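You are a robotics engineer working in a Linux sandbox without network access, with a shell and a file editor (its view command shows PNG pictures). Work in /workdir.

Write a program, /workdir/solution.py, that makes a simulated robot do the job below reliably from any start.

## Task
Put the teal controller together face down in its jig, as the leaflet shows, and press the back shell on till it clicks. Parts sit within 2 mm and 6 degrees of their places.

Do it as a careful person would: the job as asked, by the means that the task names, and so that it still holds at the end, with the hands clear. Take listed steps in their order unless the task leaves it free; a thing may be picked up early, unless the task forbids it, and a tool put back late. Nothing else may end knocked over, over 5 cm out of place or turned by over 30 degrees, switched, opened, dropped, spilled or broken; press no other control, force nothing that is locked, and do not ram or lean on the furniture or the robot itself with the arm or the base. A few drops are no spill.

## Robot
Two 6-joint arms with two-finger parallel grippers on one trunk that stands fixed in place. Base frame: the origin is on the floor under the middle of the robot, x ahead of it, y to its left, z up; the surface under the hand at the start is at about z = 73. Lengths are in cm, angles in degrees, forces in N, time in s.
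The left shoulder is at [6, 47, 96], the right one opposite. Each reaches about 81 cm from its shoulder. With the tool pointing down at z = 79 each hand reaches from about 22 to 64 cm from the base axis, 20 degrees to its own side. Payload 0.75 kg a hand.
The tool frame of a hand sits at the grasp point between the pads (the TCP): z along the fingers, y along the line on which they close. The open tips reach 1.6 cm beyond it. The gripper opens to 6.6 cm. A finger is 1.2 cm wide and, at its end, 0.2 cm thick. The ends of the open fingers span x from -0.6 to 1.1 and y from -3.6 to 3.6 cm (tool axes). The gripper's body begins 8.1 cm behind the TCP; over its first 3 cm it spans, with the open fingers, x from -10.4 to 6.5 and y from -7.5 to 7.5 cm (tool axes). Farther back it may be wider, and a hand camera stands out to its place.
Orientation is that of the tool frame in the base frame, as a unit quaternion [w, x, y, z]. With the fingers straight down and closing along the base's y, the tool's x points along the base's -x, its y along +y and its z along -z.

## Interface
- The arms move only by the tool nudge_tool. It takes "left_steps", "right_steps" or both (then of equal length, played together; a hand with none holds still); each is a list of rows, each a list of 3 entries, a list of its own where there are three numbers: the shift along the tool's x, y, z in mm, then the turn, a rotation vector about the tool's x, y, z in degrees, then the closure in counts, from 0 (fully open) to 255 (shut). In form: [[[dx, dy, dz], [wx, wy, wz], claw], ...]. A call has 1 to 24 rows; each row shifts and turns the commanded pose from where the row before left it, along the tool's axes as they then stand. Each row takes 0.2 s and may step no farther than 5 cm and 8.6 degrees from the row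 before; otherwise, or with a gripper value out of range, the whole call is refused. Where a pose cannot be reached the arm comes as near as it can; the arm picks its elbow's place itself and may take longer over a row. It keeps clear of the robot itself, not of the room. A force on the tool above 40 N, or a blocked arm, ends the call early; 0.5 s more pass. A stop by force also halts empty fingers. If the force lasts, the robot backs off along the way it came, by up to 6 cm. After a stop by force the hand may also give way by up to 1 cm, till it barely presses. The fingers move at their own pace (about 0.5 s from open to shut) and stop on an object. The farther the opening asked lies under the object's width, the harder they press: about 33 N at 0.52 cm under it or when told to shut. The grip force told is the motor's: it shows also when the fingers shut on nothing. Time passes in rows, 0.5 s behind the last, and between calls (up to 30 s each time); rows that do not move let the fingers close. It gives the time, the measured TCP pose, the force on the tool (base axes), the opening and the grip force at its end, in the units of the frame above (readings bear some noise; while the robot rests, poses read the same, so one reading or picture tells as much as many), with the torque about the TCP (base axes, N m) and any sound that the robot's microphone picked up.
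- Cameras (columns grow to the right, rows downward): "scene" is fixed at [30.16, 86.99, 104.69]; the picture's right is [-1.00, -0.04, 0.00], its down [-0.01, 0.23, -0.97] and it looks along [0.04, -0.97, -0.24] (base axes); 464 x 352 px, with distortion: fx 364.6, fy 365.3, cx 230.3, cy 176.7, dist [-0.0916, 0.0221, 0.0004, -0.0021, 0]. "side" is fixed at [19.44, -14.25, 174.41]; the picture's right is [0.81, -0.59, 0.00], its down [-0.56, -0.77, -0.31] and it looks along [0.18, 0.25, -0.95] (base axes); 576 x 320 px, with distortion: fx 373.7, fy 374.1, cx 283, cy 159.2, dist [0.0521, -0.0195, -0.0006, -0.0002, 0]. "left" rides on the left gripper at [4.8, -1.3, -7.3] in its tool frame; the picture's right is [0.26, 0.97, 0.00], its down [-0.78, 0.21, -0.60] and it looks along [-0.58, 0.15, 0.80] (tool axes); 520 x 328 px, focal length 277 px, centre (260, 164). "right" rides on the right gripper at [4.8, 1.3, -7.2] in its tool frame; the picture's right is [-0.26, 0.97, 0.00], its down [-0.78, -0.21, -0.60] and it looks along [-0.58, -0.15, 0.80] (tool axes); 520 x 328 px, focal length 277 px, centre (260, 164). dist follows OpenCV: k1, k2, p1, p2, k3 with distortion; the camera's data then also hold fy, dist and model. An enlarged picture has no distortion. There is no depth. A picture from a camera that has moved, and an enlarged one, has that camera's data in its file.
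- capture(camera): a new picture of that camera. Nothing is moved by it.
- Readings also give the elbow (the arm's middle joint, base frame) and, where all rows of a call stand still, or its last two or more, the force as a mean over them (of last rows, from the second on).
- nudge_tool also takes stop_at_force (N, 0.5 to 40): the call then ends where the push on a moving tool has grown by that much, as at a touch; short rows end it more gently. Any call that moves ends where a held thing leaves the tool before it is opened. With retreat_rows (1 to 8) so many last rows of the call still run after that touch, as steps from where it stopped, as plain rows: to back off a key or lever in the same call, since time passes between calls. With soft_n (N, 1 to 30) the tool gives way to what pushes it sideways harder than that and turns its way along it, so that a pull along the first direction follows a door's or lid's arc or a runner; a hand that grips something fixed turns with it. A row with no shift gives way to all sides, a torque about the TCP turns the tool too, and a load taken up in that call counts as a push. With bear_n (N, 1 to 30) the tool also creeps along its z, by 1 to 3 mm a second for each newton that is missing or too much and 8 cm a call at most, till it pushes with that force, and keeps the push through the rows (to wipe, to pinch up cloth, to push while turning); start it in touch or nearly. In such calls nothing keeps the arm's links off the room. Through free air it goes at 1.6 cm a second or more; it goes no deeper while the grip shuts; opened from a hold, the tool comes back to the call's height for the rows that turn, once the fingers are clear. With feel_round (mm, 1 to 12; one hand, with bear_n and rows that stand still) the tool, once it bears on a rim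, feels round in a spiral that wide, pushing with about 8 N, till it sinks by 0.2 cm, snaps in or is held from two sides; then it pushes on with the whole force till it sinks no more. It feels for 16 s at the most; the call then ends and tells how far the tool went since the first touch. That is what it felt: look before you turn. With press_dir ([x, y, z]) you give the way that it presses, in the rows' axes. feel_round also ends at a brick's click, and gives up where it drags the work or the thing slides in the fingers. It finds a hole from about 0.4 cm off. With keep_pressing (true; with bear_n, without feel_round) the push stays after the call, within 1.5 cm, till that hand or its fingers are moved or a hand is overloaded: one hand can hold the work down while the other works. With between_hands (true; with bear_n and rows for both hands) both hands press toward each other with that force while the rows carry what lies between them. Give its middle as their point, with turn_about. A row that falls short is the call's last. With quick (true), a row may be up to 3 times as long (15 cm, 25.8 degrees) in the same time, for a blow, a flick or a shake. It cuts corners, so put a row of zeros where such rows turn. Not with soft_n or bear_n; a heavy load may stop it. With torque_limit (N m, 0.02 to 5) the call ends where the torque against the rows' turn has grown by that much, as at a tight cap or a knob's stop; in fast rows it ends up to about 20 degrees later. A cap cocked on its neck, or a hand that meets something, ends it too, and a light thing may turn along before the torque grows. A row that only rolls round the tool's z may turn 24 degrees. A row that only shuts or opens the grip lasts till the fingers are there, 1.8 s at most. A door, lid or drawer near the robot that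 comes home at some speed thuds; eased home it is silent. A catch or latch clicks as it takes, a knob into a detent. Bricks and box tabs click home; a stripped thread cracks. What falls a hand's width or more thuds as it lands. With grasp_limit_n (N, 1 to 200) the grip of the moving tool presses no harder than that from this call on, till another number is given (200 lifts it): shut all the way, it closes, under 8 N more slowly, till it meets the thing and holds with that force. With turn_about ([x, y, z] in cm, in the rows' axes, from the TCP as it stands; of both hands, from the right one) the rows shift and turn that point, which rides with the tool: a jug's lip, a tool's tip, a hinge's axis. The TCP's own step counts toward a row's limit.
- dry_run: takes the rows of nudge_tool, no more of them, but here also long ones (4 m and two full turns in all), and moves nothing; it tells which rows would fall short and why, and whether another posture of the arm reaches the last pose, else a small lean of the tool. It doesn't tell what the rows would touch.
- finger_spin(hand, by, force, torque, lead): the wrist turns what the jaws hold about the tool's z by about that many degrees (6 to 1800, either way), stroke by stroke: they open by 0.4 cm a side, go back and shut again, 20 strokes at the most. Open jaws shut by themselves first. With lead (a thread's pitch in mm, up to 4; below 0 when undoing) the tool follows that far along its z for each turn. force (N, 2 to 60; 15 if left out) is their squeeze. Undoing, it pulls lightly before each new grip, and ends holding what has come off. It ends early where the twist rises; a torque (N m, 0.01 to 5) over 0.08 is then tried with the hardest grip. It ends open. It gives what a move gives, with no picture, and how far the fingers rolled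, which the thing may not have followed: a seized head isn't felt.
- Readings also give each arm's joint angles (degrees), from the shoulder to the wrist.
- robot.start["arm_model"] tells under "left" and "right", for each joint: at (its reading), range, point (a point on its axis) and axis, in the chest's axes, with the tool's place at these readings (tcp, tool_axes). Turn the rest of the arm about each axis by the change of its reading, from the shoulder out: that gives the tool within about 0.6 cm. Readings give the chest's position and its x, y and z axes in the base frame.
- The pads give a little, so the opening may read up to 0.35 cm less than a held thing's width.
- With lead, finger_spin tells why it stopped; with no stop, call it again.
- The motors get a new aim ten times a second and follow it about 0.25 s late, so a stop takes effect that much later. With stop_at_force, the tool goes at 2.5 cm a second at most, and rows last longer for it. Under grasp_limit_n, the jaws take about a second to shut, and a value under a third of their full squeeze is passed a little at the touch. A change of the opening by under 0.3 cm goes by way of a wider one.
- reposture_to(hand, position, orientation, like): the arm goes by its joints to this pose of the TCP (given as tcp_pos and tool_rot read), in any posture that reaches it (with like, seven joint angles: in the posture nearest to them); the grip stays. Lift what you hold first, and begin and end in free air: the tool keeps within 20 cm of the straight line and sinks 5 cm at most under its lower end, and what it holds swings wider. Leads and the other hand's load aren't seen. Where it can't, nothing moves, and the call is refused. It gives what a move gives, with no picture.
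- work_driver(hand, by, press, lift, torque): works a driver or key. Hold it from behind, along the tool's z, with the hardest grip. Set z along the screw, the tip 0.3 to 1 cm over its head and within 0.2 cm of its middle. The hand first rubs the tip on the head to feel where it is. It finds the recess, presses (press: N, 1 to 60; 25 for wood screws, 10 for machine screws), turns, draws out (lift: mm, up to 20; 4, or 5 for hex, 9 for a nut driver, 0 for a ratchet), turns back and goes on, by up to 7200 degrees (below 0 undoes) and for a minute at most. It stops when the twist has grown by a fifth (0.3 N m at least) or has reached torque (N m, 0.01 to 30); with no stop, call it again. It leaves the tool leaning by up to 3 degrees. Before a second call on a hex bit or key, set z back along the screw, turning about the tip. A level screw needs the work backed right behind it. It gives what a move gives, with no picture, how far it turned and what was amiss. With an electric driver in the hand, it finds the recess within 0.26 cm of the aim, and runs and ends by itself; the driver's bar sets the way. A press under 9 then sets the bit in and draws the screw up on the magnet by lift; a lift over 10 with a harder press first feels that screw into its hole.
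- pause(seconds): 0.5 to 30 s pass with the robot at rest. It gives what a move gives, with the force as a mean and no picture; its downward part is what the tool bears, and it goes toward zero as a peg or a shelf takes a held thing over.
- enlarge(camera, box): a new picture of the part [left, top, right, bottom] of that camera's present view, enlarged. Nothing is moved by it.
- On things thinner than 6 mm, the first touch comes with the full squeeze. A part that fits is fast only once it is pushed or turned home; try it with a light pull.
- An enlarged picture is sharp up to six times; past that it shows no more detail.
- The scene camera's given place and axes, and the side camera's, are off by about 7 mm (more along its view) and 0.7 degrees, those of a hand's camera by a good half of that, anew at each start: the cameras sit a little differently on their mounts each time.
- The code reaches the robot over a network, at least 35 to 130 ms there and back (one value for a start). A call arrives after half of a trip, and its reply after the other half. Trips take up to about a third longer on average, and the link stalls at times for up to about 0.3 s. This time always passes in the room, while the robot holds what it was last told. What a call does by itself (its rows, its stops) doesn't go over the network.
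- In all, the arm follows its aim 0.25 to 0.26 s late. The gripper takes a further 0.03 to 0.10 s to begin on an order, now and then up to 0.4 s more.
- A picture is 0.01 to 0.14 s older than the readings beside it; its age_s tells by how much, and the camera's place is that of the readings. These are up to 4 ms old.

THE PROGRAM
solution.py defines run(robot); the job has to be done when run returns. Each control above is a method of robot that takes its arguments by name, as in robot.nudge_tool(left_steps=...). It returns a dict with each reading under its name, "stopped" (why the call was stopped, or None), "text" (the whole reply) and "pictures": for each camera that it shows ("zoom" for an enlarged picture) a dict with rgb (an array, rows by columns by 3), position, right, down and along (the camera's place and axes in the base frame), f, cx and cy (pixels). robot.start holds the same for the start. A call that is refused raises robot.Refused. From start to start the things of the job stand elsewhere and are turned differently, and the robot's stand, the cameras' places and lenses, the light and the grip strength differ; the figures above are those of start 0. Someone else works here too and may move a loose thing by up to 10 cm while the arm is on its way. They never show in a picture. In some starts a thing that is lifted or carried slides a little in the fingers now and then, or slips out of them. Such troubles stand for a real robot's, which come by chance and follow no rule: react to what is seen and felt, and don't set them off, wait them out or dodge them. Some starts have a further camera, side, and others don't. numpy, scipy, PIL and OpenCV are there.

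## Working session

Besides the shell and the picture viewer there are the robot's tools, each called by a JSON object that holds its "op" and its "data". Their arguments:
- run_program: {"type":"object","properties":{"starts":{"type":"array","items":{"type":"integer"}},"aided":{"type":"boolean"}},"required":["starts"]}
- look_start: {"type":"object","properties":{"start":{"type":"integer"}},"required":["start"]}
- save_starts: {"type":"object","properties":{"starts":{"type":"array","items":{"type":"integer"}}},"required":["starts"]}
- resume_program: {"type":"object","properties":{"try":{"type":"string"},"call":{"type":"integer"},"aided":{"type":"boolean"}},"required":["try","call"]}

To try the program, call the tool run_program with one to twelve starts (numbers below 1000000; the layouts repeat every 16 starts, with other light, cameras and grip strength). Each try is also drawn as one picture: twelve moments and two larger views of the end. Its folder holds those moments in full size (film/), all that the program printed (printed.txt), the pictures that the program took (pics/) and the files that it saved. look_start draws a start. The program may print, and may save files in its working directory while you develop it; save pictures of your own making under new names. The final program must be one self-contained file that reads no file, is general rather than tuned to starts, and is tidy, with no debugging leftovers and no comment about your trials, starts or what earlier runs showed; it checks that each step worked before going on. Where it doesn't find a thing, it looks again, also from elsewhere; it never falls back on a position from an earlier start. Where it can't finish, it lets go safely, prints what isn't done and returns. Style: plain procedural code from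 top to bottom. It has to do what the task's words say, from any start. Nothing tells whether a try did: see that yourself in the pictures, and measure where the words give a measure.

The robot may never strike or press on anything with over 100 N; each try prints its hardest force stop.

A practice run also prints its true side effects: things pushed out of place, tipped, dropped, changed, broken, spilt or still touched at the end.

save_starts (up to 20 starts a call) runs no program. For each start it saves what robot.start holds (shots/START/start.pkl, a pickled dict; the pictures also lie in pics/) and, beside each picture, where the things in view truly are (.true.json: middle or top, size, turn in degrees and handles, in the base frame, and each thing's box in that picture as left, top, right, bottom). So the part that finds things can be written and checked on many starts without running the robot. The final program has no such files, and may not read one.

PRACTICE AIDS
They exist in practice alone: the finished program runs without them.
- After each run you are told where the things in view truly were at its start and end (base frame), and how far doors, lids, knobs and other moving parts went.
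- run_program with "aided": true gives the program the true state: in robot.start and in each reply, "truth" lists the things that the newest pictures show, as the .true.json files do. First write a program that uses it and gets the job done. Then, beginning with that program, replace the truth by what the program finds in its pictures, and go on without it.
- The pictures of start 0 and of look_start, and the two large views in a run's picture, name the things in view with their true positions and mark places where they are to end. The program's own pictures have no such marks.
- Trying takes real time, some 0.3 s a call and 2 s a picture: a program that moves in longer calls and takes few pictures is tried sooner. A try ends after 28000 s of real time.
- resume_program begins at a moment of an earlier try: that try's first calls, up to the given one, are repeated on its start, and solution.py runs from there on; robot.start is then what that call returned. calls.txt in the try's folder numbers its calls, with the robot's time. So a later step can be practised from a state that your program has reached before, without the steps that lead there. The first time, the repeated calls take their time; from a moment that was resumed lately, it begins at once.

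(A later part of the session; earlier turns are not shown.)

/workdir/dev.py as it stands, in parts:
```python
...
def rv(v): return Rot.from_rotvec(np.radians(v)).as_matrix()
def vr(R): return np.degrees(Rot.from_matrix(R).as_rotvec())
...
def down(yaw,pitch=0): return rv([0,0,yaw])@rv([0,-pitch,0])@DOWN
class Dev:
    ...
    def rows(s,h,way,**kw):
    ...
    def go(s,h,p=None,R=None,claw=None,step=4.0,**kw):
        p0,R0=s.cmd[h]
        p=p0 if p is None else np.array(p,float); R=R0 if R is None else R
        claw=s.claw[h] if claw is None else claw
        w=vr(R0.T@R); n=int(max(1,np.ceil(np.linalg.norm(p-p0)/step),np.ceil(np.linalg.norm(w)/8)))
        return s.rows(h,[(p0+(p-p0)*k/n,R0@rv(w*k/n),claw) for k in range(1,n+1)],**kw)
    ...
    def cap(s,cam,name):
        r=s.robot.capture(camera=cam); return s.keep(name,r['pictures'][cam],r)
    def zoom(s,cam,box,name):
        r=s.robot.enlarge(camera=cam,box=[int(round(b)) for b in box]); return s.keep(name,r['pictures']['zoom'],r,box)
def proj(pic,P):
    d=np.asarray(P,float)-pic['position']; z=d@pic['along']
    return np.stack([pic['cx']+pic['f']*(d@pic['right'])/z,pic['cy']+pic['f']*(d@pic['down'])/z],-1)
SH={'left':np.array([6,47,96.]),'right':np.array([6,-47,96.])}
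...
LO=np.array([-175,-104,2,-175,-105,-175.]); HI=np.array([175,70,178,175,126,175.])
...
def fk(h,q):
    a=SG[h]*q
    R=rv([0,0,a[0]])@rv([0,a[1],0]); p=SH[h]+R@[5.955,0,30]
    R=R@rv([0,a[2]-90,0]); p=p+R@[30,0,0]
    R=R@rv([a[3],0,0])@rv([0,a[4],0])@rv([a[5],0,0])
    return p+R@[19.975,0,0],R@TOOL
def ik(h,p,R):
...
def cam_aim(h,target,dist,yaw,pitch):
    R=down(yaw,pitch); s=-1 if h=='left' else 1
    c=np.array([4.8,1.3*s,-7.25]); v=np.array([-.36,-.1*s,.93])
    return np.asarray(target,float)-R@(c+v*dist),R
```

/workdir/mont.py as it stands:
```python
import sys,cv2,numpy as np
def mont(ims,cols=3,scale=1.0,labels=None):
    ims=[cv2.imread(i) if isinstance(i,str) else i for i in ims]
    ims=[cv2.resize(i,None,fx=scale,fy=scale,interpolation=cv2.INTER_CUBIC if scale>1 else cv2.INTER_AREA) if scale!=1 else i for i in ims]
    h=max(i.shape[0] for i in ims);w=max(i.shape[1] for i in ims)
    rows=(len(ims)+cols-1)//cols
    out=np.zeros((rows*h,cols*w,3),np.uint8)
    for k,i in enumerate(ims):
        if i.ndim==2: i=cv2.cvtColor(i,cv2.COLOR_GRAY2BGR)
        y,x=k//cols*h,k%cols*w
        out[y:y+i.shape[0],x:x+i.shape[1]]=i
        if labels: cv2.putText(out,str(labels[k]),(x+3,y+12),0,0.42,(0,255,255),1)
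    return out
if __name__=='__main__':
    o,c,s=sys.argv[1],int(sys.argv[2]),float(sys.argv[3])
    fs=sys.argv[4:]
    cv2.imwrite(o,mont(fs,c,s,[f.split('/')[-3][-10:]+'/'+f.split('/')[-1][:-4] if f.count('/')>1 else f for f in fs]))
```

View /workdir/v/a.png

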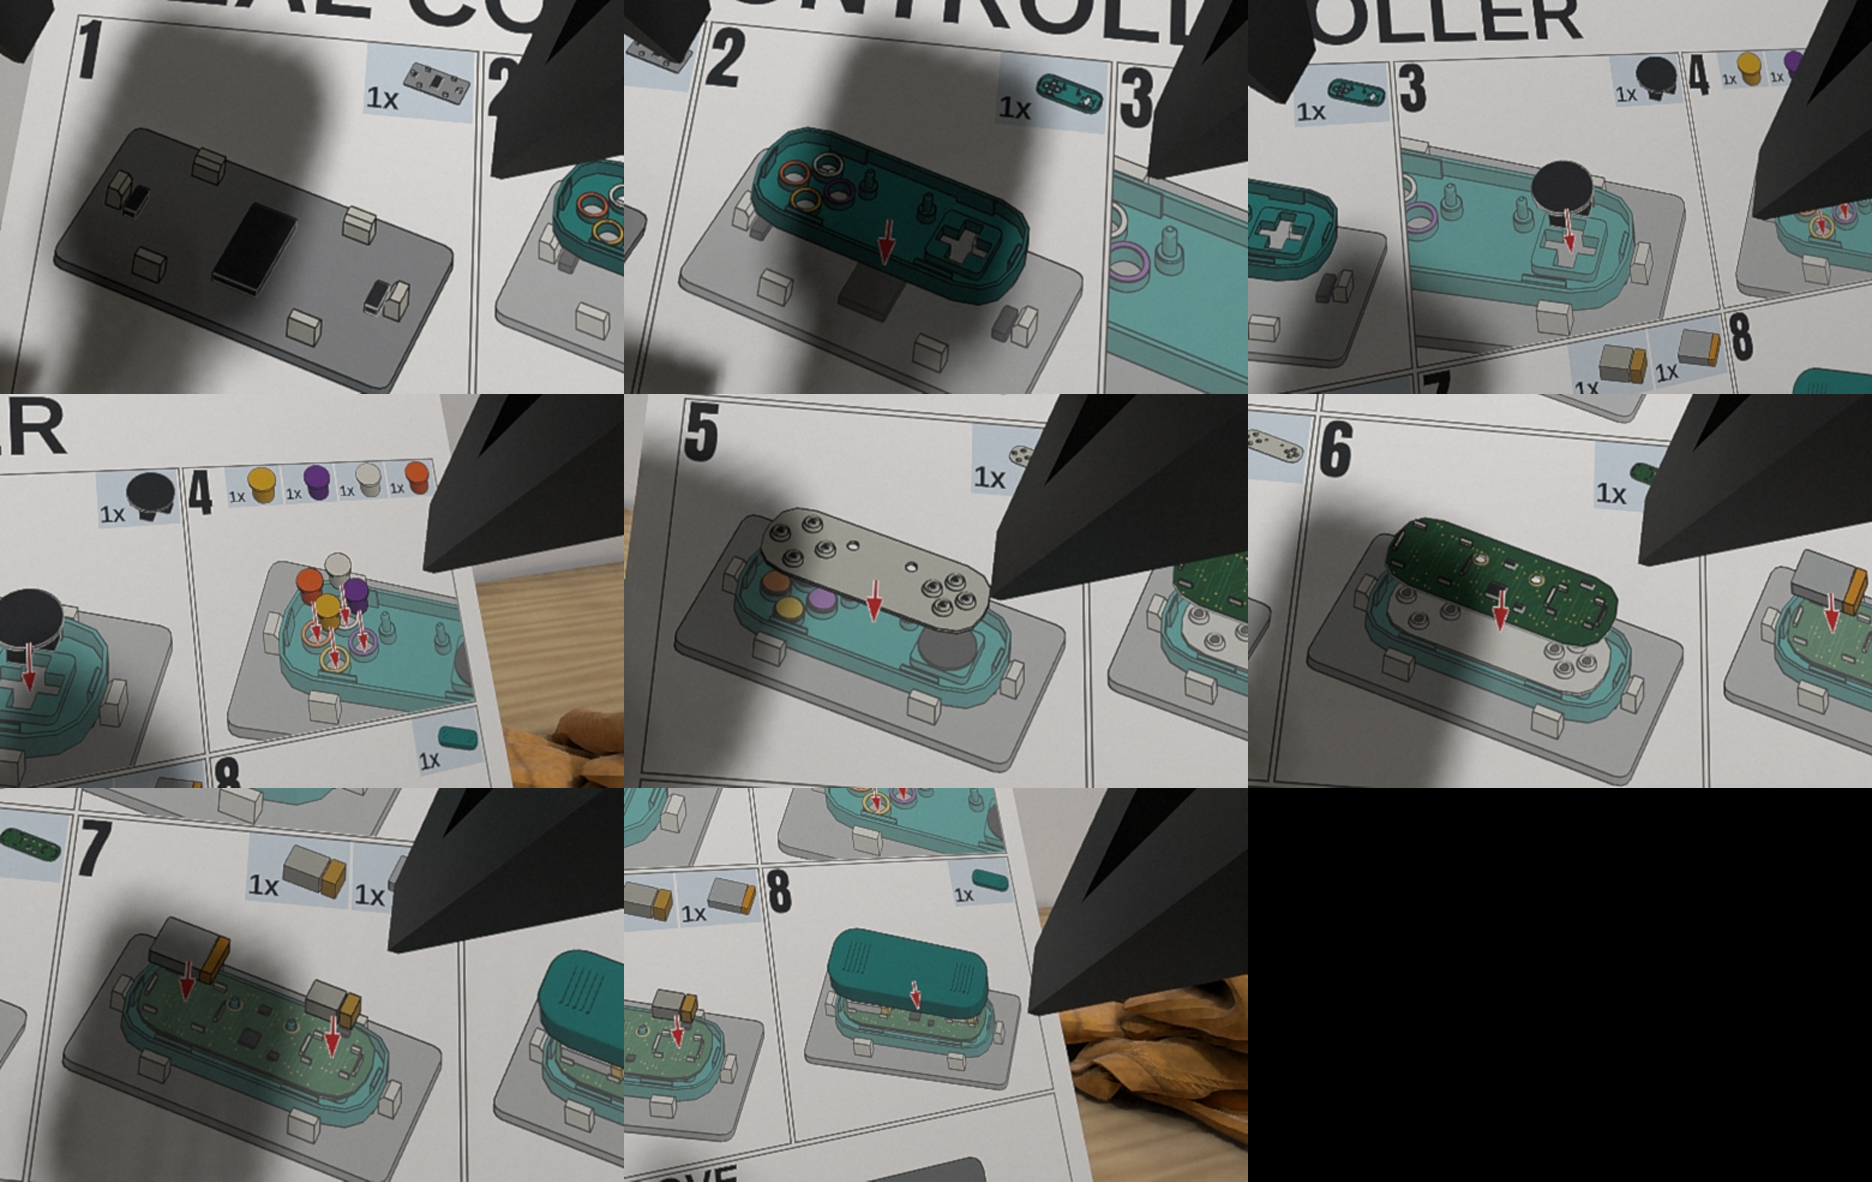

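View /workdir/v/b.png

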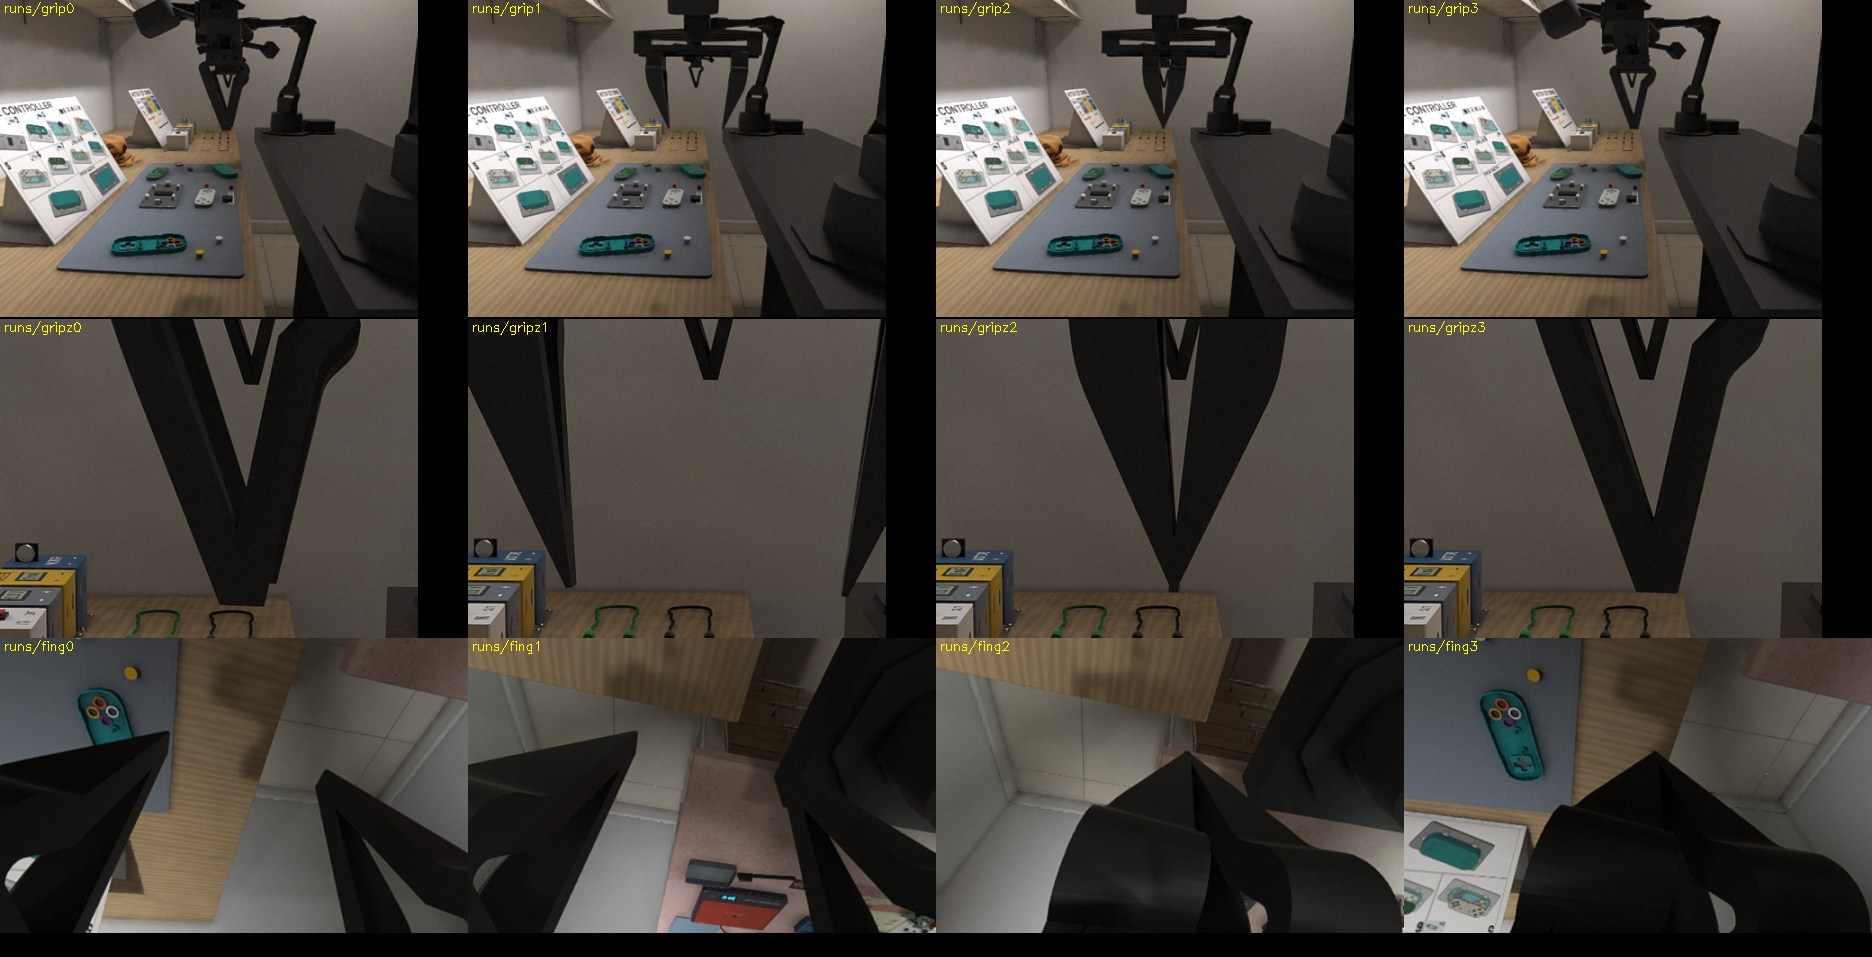

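```bash
cd /workdir; cat >> dev.py <<'EOF'
def ok(h,p,R):
    q=ik(h,p,R); return q is not None and (q>LO+3).all() and (q<HI-3).all() and q[4]>8
def heading(h,c): return np.degrees(np.arctan2(c[1]-SH[h][1],c[0]-SH[h][0]))
def lowest(P,R):
    pts=np.array([[x,y,z] for x in(-10.4,6.5) for y in(-7.5,7.5) for z in(-8.1,)]+[[x,y,1.6] for x in (-.6,1.1) for y in (-3.6,3.6)])
    return (pts@R.T+P)[:,2].min()
EOF
cat > solution.py <<'EOF'
import sys; sys.path.insert(0,'/workdir')
from dev import *
def run(robot):
    D=Dev(robot); T=D.T
    for f in os.listdir('/workdir/shots/4/pics'):
        if 'true' in f:
            import json
            for t in json.load(open('/workdir/shots/4/pics/'+f))['things']: T.setdefault(t['name'],t)
    for h,o,names in (('left','right',['front shell','yellow pad button','direction key']),('right','left',['rubber key sheet','controller jig','main board','pouch battery','vibration motor','back shell'])):
        D.go(o,[28,40 if o=='left' else -40,102],down(0))
        for n in names:
            c=np.array(T[n]['centre']); sz=T[n]['size'][0]; big=sz>5; k=0; hd=heading(h,c)
            for yaw,pitch in [(0,-20),(0,5),(0,30),(60,15),(120,5),(165,-20),(-165,0),(-120,5),(-60,15),(-90,-20)]:
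                for dist in ((19,22,26) if big else (14,17,20,24)):
                    P,R=cam_aim(h,c,dist,hd+yaw,pitch)
                    if ok(h,P,R) and lowest(P,R)>77.5 and P[0]<58: break
                else: print('no',n,yaw,pitch); continue
                q0=ik(h,*D.cmd[h]); q1=ik(h,P,R); m=int(np.ceil(np.abs(q1-q0).max()/5))+2
                way=[]
                for j in range(1,m+1):
                    p_,R_=fk(h,q0+(q1-q0)*j/m); p_[2]+=max(0,77.5-lowest(p_,R_)); way.append((p_,R_,0))
                p0,R0=D.cmd[h]; w2=[]
                for p_,R_,_ in way:
                    s=int(max(1,np.ceil(np.linalg.norm(p_-p0)/4),np.ceil(np.linalg.norm(vr(R0.T@R_))/8)))
                    for j in range(1,s+1): w2.append((p0+(p_-p0)*j/s,R0@rv(vr(R0.T@R_)*j/s),0))
                    p0,R0=p_,R_
                D.rows(h,w2+[w2[-1]])
                nm=f'{n.replace(" ","_")}_{k}'; k+=1
                p=D.cap(h,nm+'w'); u=proj(p,c); w=np.clip(277*(sz+3)/dist*1.25,100,400)
                x0=np.clip(u[0]-w/2,0,520-w); y0=np.clip(u[1]-w*.315,0,328-w*.63)
                D.zoom(h,[x0,y0,x0+w,y0+w*.63],nm+'z')
EOF
```

```text
(no output)
```

{"op": "run_program", "data": {"starts": [4], "aided": true}}

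```text
start 4: the program ran to its end; ended at 392 s after 267 calls; force stops 0; side effects: none; picture: runs/006_start4/film.png
truly, at the start (base frame, cm): controller jig middle [47.0, -6.0, 74.5], turned -90.0 degrees; front shell middle [44.0, 8.9, 74.5], turned 4.0 degrees; orange pad button middle [38.2, 25.4, 74.2], turned -31.0 degrees; white pad button middle [31.8, 26.8, 74.2], turned -180.0 degrees; purple pad button middle [28.7, -3.7, 74.2], turned -15.0 degrees; yellow pad button middle [34.7, 18.2, 74.2], turned -51.0 degrees; direction key middle [32.6, 10.1, 74.2], turned -94.0 degrees; rubber key sheet middle [35.5, -4.0, 74.7], turned -94.0 degrees; main board middle [52.5, -25.5, 74.8], turned -97.0 degrees; pouch battery middle [46.8, -38.3, 74.0], turned -2.0 degrees; vibration motor middle [51.3, -36.6, 74.1], turned 57.0 degrees; back shell middle [30.6, -26.0, 74.5], turned 124.0 degrees; project mat middle [43.0, -6.0, 73.7], turned -90.0 degrees; controller leaflet middle [69.6, -0.2, 86.3], turned -90.0 degrees
truly, at the end (base frame, cm): controller jig middle [47.0, -6.0, 74.5], turned -90.0 degrees; front shell middle [44.0, 8.9, 74.5], turned 4.0 degrees; orange pad button middle [38.2, 25.4, 74.2], turned -31.0 degrees; white pad button middle [31.8, 26.8, 74.2], turned -180.0 degrees; purple pad button middle [28.7, -3.7, 74.2], turned -15.0 degrees; yellow pad button middle [34.7, 18.2, 74.2], turned -51.0 degrees; direction key middle [32.6, 10.1, 74.2], turned -94.0 degrees; rubber key sheet middle [35.5, -4.0, 74.7], turned -94.0 degrees; main board middle [52.5, -25.5, 74.8], turned -97.0 degrees; pouch battery middle [46.8, -38.3, 74.0], turned -2.0 degrees; vibration motor middle [51.3, -36.6, 74.1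], turned 57.0 degrees; back shell middle [30.6, -26.0, 74.5], turned 124.0 degrees; project mat middle [43.0, -6.0, 73.7], turned -90.0 degrees
no front shell 0 -20
no yellow pad button 0 30
no rubber key sheet 0 -20
no controller jig 0 -20
no controller jig 120 5
no controller jig -165 0
no controller jig -120 5
no pouch battery 0 30
```

```bash
cd /workdir; d=$(ls -d runs/* | tail -1); cat $d/printed.txt | cut -c1-900; python3 mont.py v/a.png 4 0.9 $d/front*z.png $d/contr*z.png; python3 mont.py v/b.png 5 0.7 $d/yellow*z.png $d/dire*z.png $d/pouch*z.png $d/vib*z.png
```

```text
no front shell 0 -20
no yellow pad button 0 30
no rubber key sheet 0 -20
no controller jig 0 -20
no controller jig 120 5
no controller jig -165 0
no controller jig -120 5
no pouch battery 0 30
```

View /workdir/v/a.png

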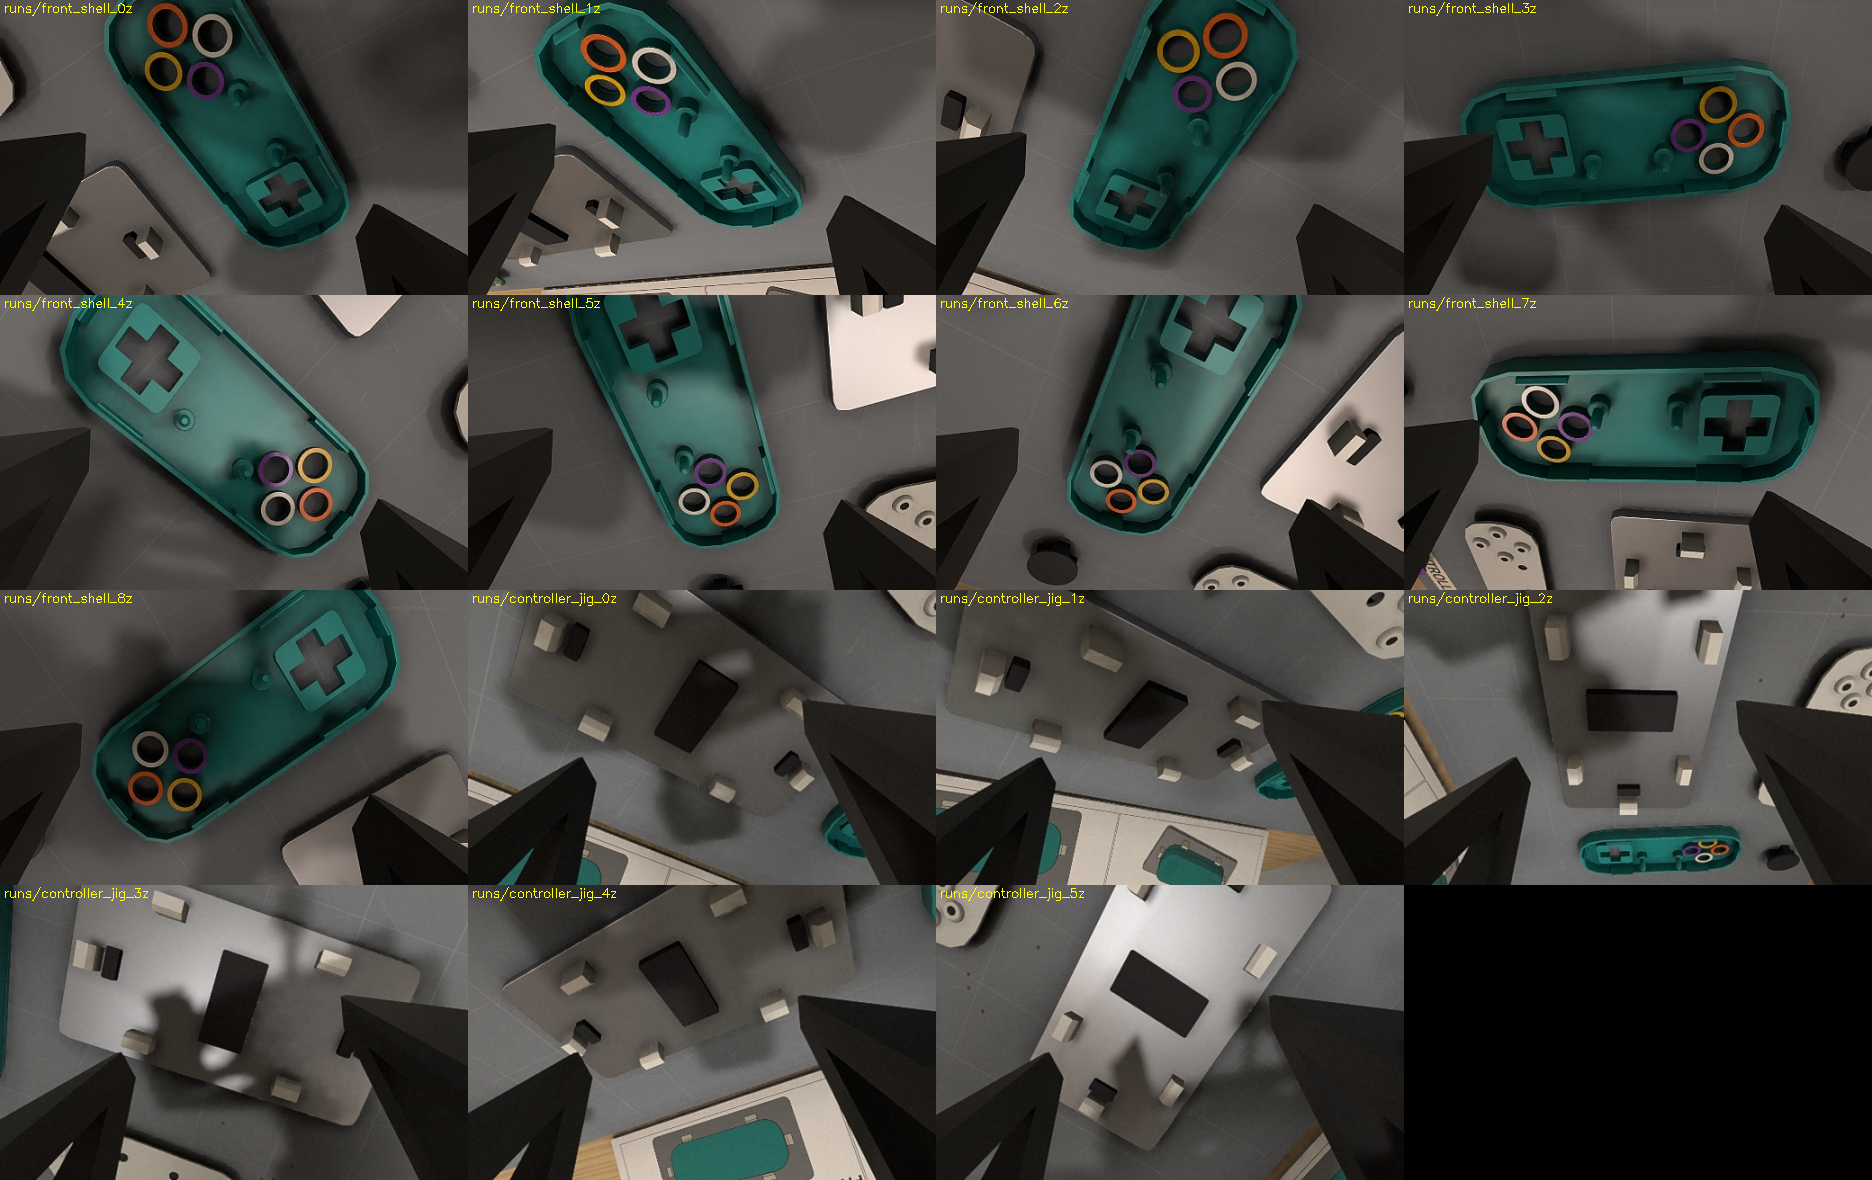

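View /workdir/v/b.png

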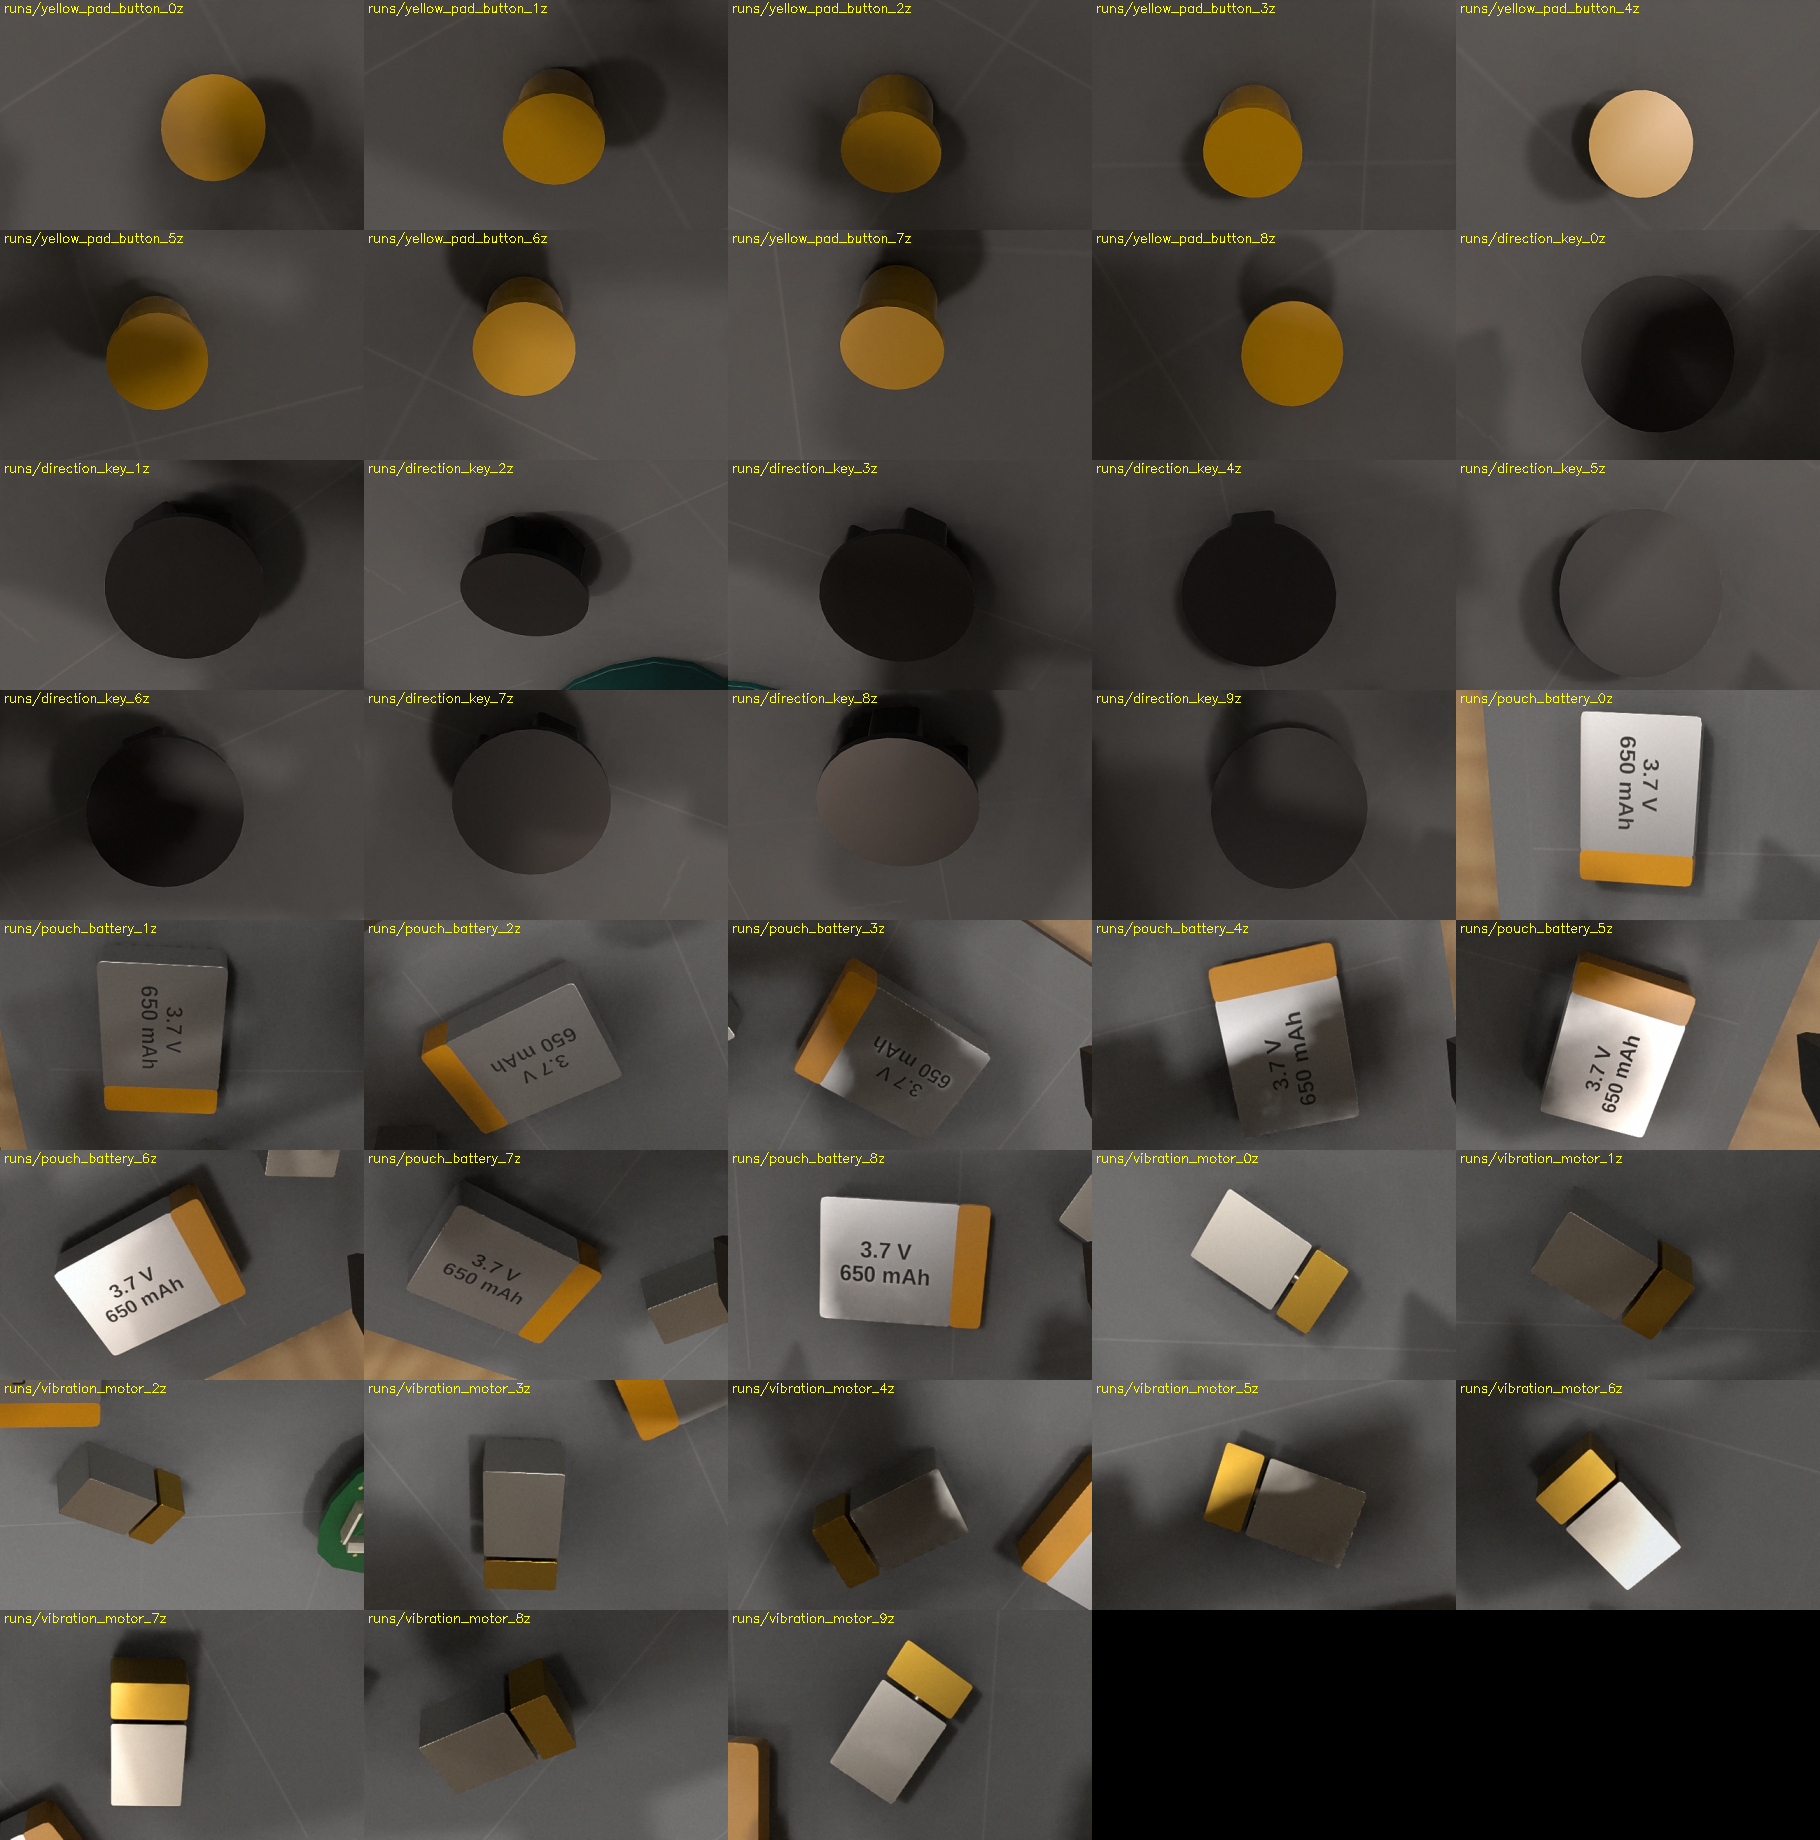

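```bash
cd /workdir; d=runs/006_start4; python3 mont.py v/a.png 4 0.9 $d/rubber*[0246]z.png $d/main*[0-7]z.png $d/back*[0-7]z.png
```

```text
(no output)
```

View /workdir/v/a.png

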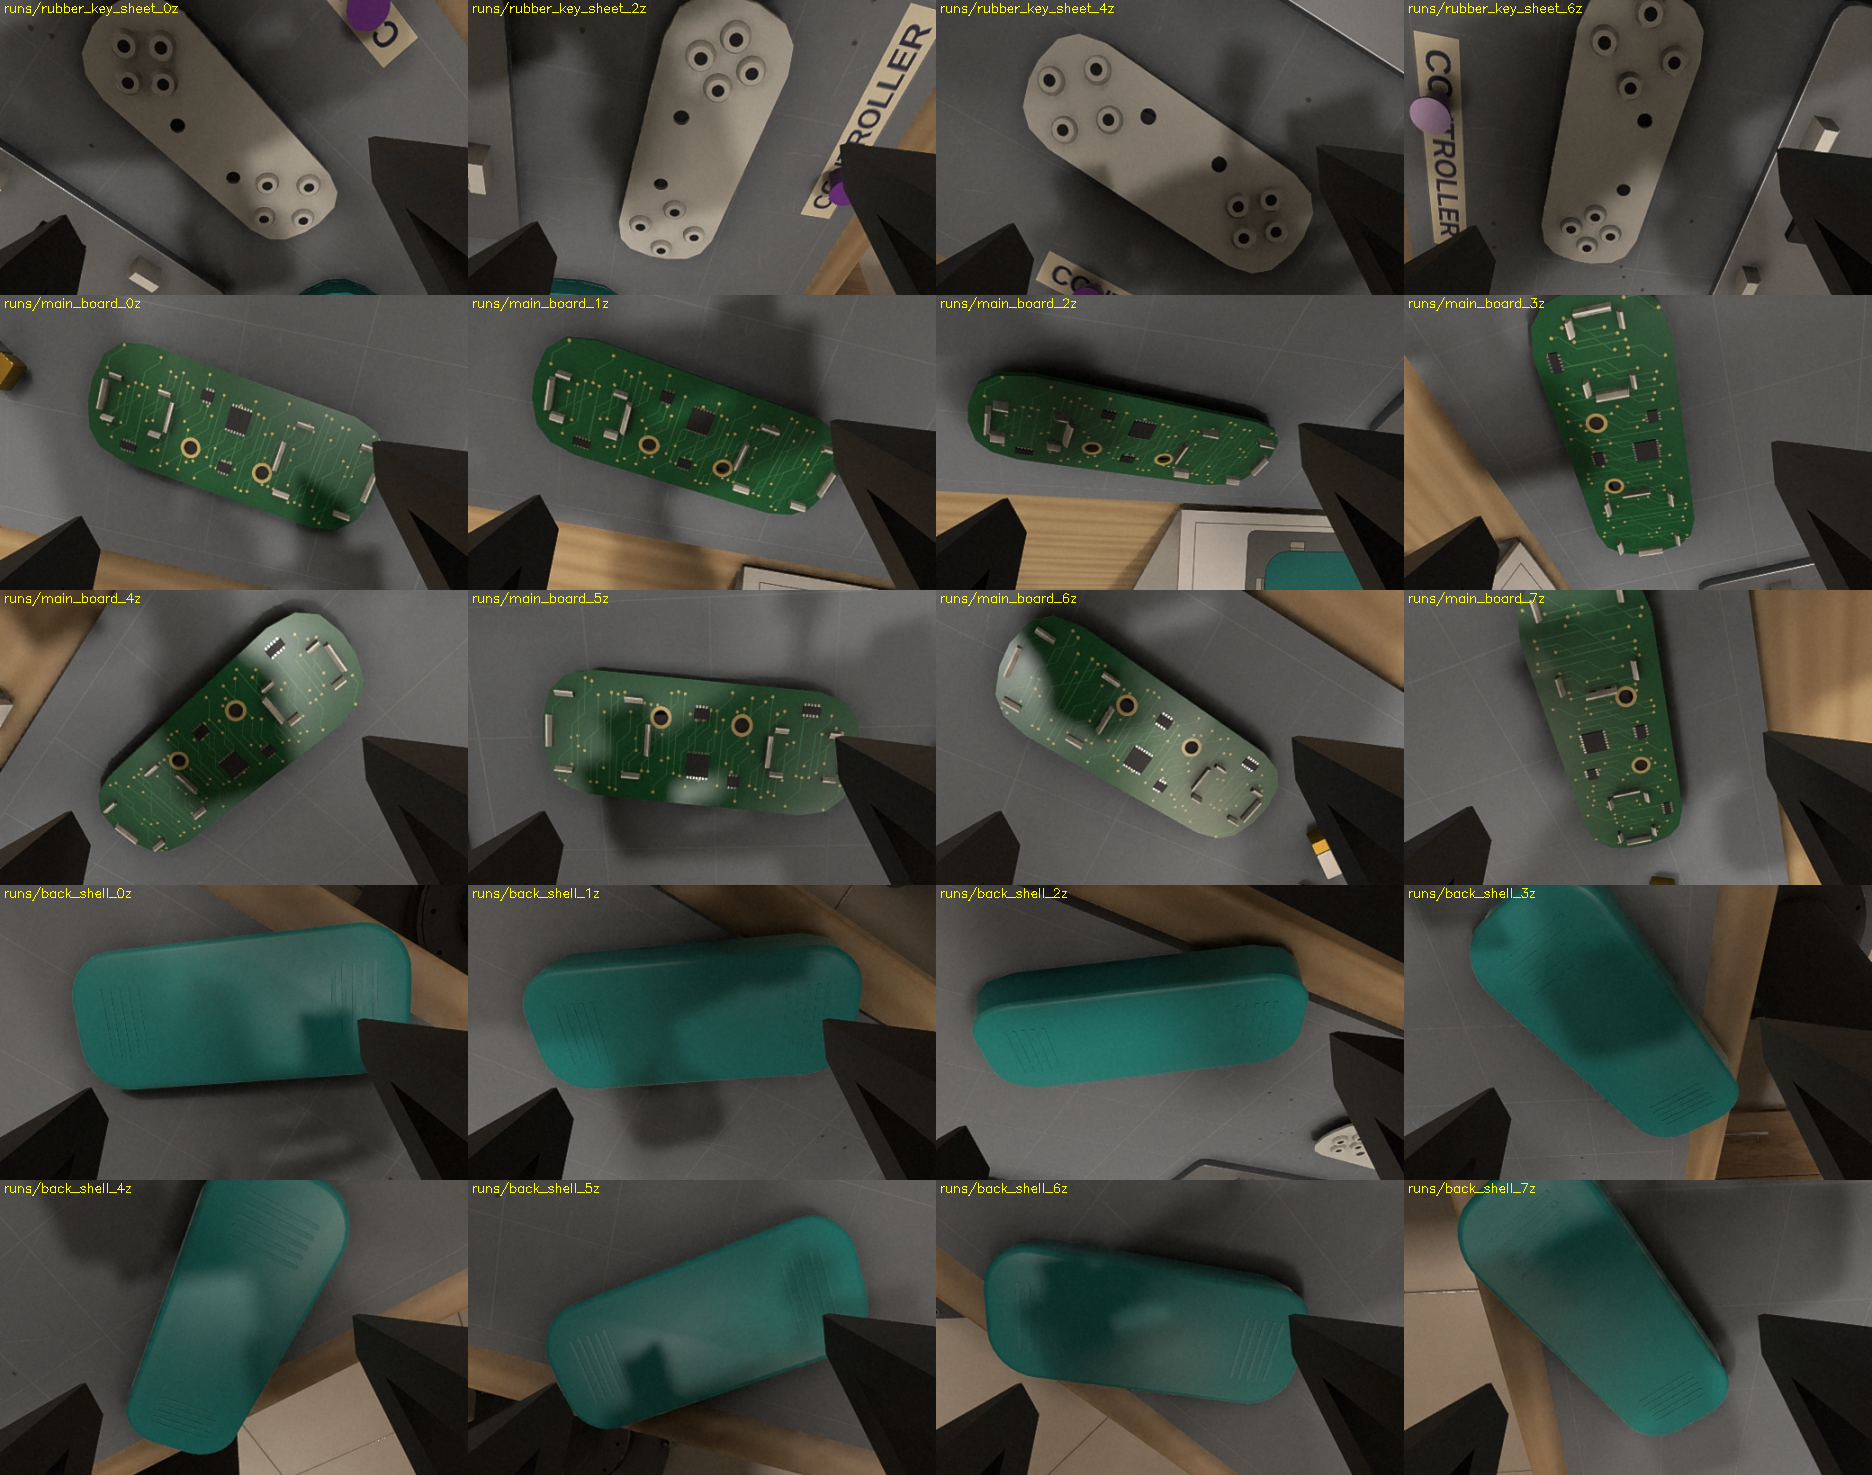

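```bash
cd /workdir; cat > tools.py <<'EOF'
import numpy as np, cv2, pickle, json, glob, os
from dev import *
from mont import mont
def pose(p,R=None):
    T=np.eye(4); T[:3,3]=p
    if R is not None: T[:3,:3]=R
    return T
inv=np.linalg.inv
def apply(T,P): return np.asarray(P,float)@T[:3,:3].T+T[:3,3]
def camT(pic):
    R=np.stack([pic['right'],pic['down'],pic['along']],1); u,_,v=np.linalg.svd(R)
    return pose(pic['position'],u@v)
def pix(pic,C): return np.stack([pic['cx']+pic['f']*C[...,0]/C[...,2],pic['cy']+pic['f']*C[...,1]/C[...,2]],-1)
def truth(s):
    T={}
    for f in glob.glob(f'/workdir/shots/{s}/pics/*.true.json'):
        for t in json.load(open(f))['things']: T[t['name']]=t
    return T
def tpose(t): return pose([t['centre'][0],t['centre'][1],t['foot_top_z'][0]],rv([0,0,t['yaw']]))
def load(f): return pickle.load(open(f,'rb'))
def rectify(pic,Tco,z,hx,hy,s,grid=True,gain=None):
    xs=np.arange(-hx*s,hx*s)/s; ys=-np.arange(-hy*s,hy*s)/s
    X,Y=np.meshgrid(xs,ys); u=pix(pic,apply(Tco,np.stack([X,Y,X*0+z],-1))).astype('f4')-0.5
    im=cv2.remap(np.ascontiguousarray(pic['rgb'][...,::-1]),u[...,0],u[...,1],cv2.INTER_CUBIC)
    if gain: im=(255*(im/255.)**gain).astype('u1')
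    if grid:
        o=im.copy()
        for x in range(-int(hx),int(hx)+1): cv2.line(o,(int((x+hx)*s),0),(int((x+hx)*s),9999),(0,255,255),1); cv2.putText(im,str(x),(int((x+hx)*s)+2,10),0,.4,(0,255,255))
        for y in range(-int(hy),int(hy)+1): cv2.line(o,(0,int((hy-y)*s)),(9999,int((hy-y)*s)),(0,255,255),1); cv2.putText(im,str(y),(2,int((hy-y)*s)-2),0,.4,(0,255,255))
        im=cv2.addWeighted(im,.75,o,.25,0)
    return im
EOF
python3 - <<'EOF'
from tools import *
T=truth(4); d='runs/006_start4/'
ims=[]
for n,k,z in [('front shell',8,1.0),('controller jig',3,.8),('rubber key sheet',4,.2),('main board',5,.2)]:
    p=load(d+f'{n.replace(" ","_")}_{k}z.pkl'); Tco=inv(camT(p))@tpose(T[n])
    ims.append(rectify(p,Tco,z,9,5,50,gain=.7))
cv2.imwrite('v/a.png',mont(ims,2))
EOF
```

```text
(no output)
```

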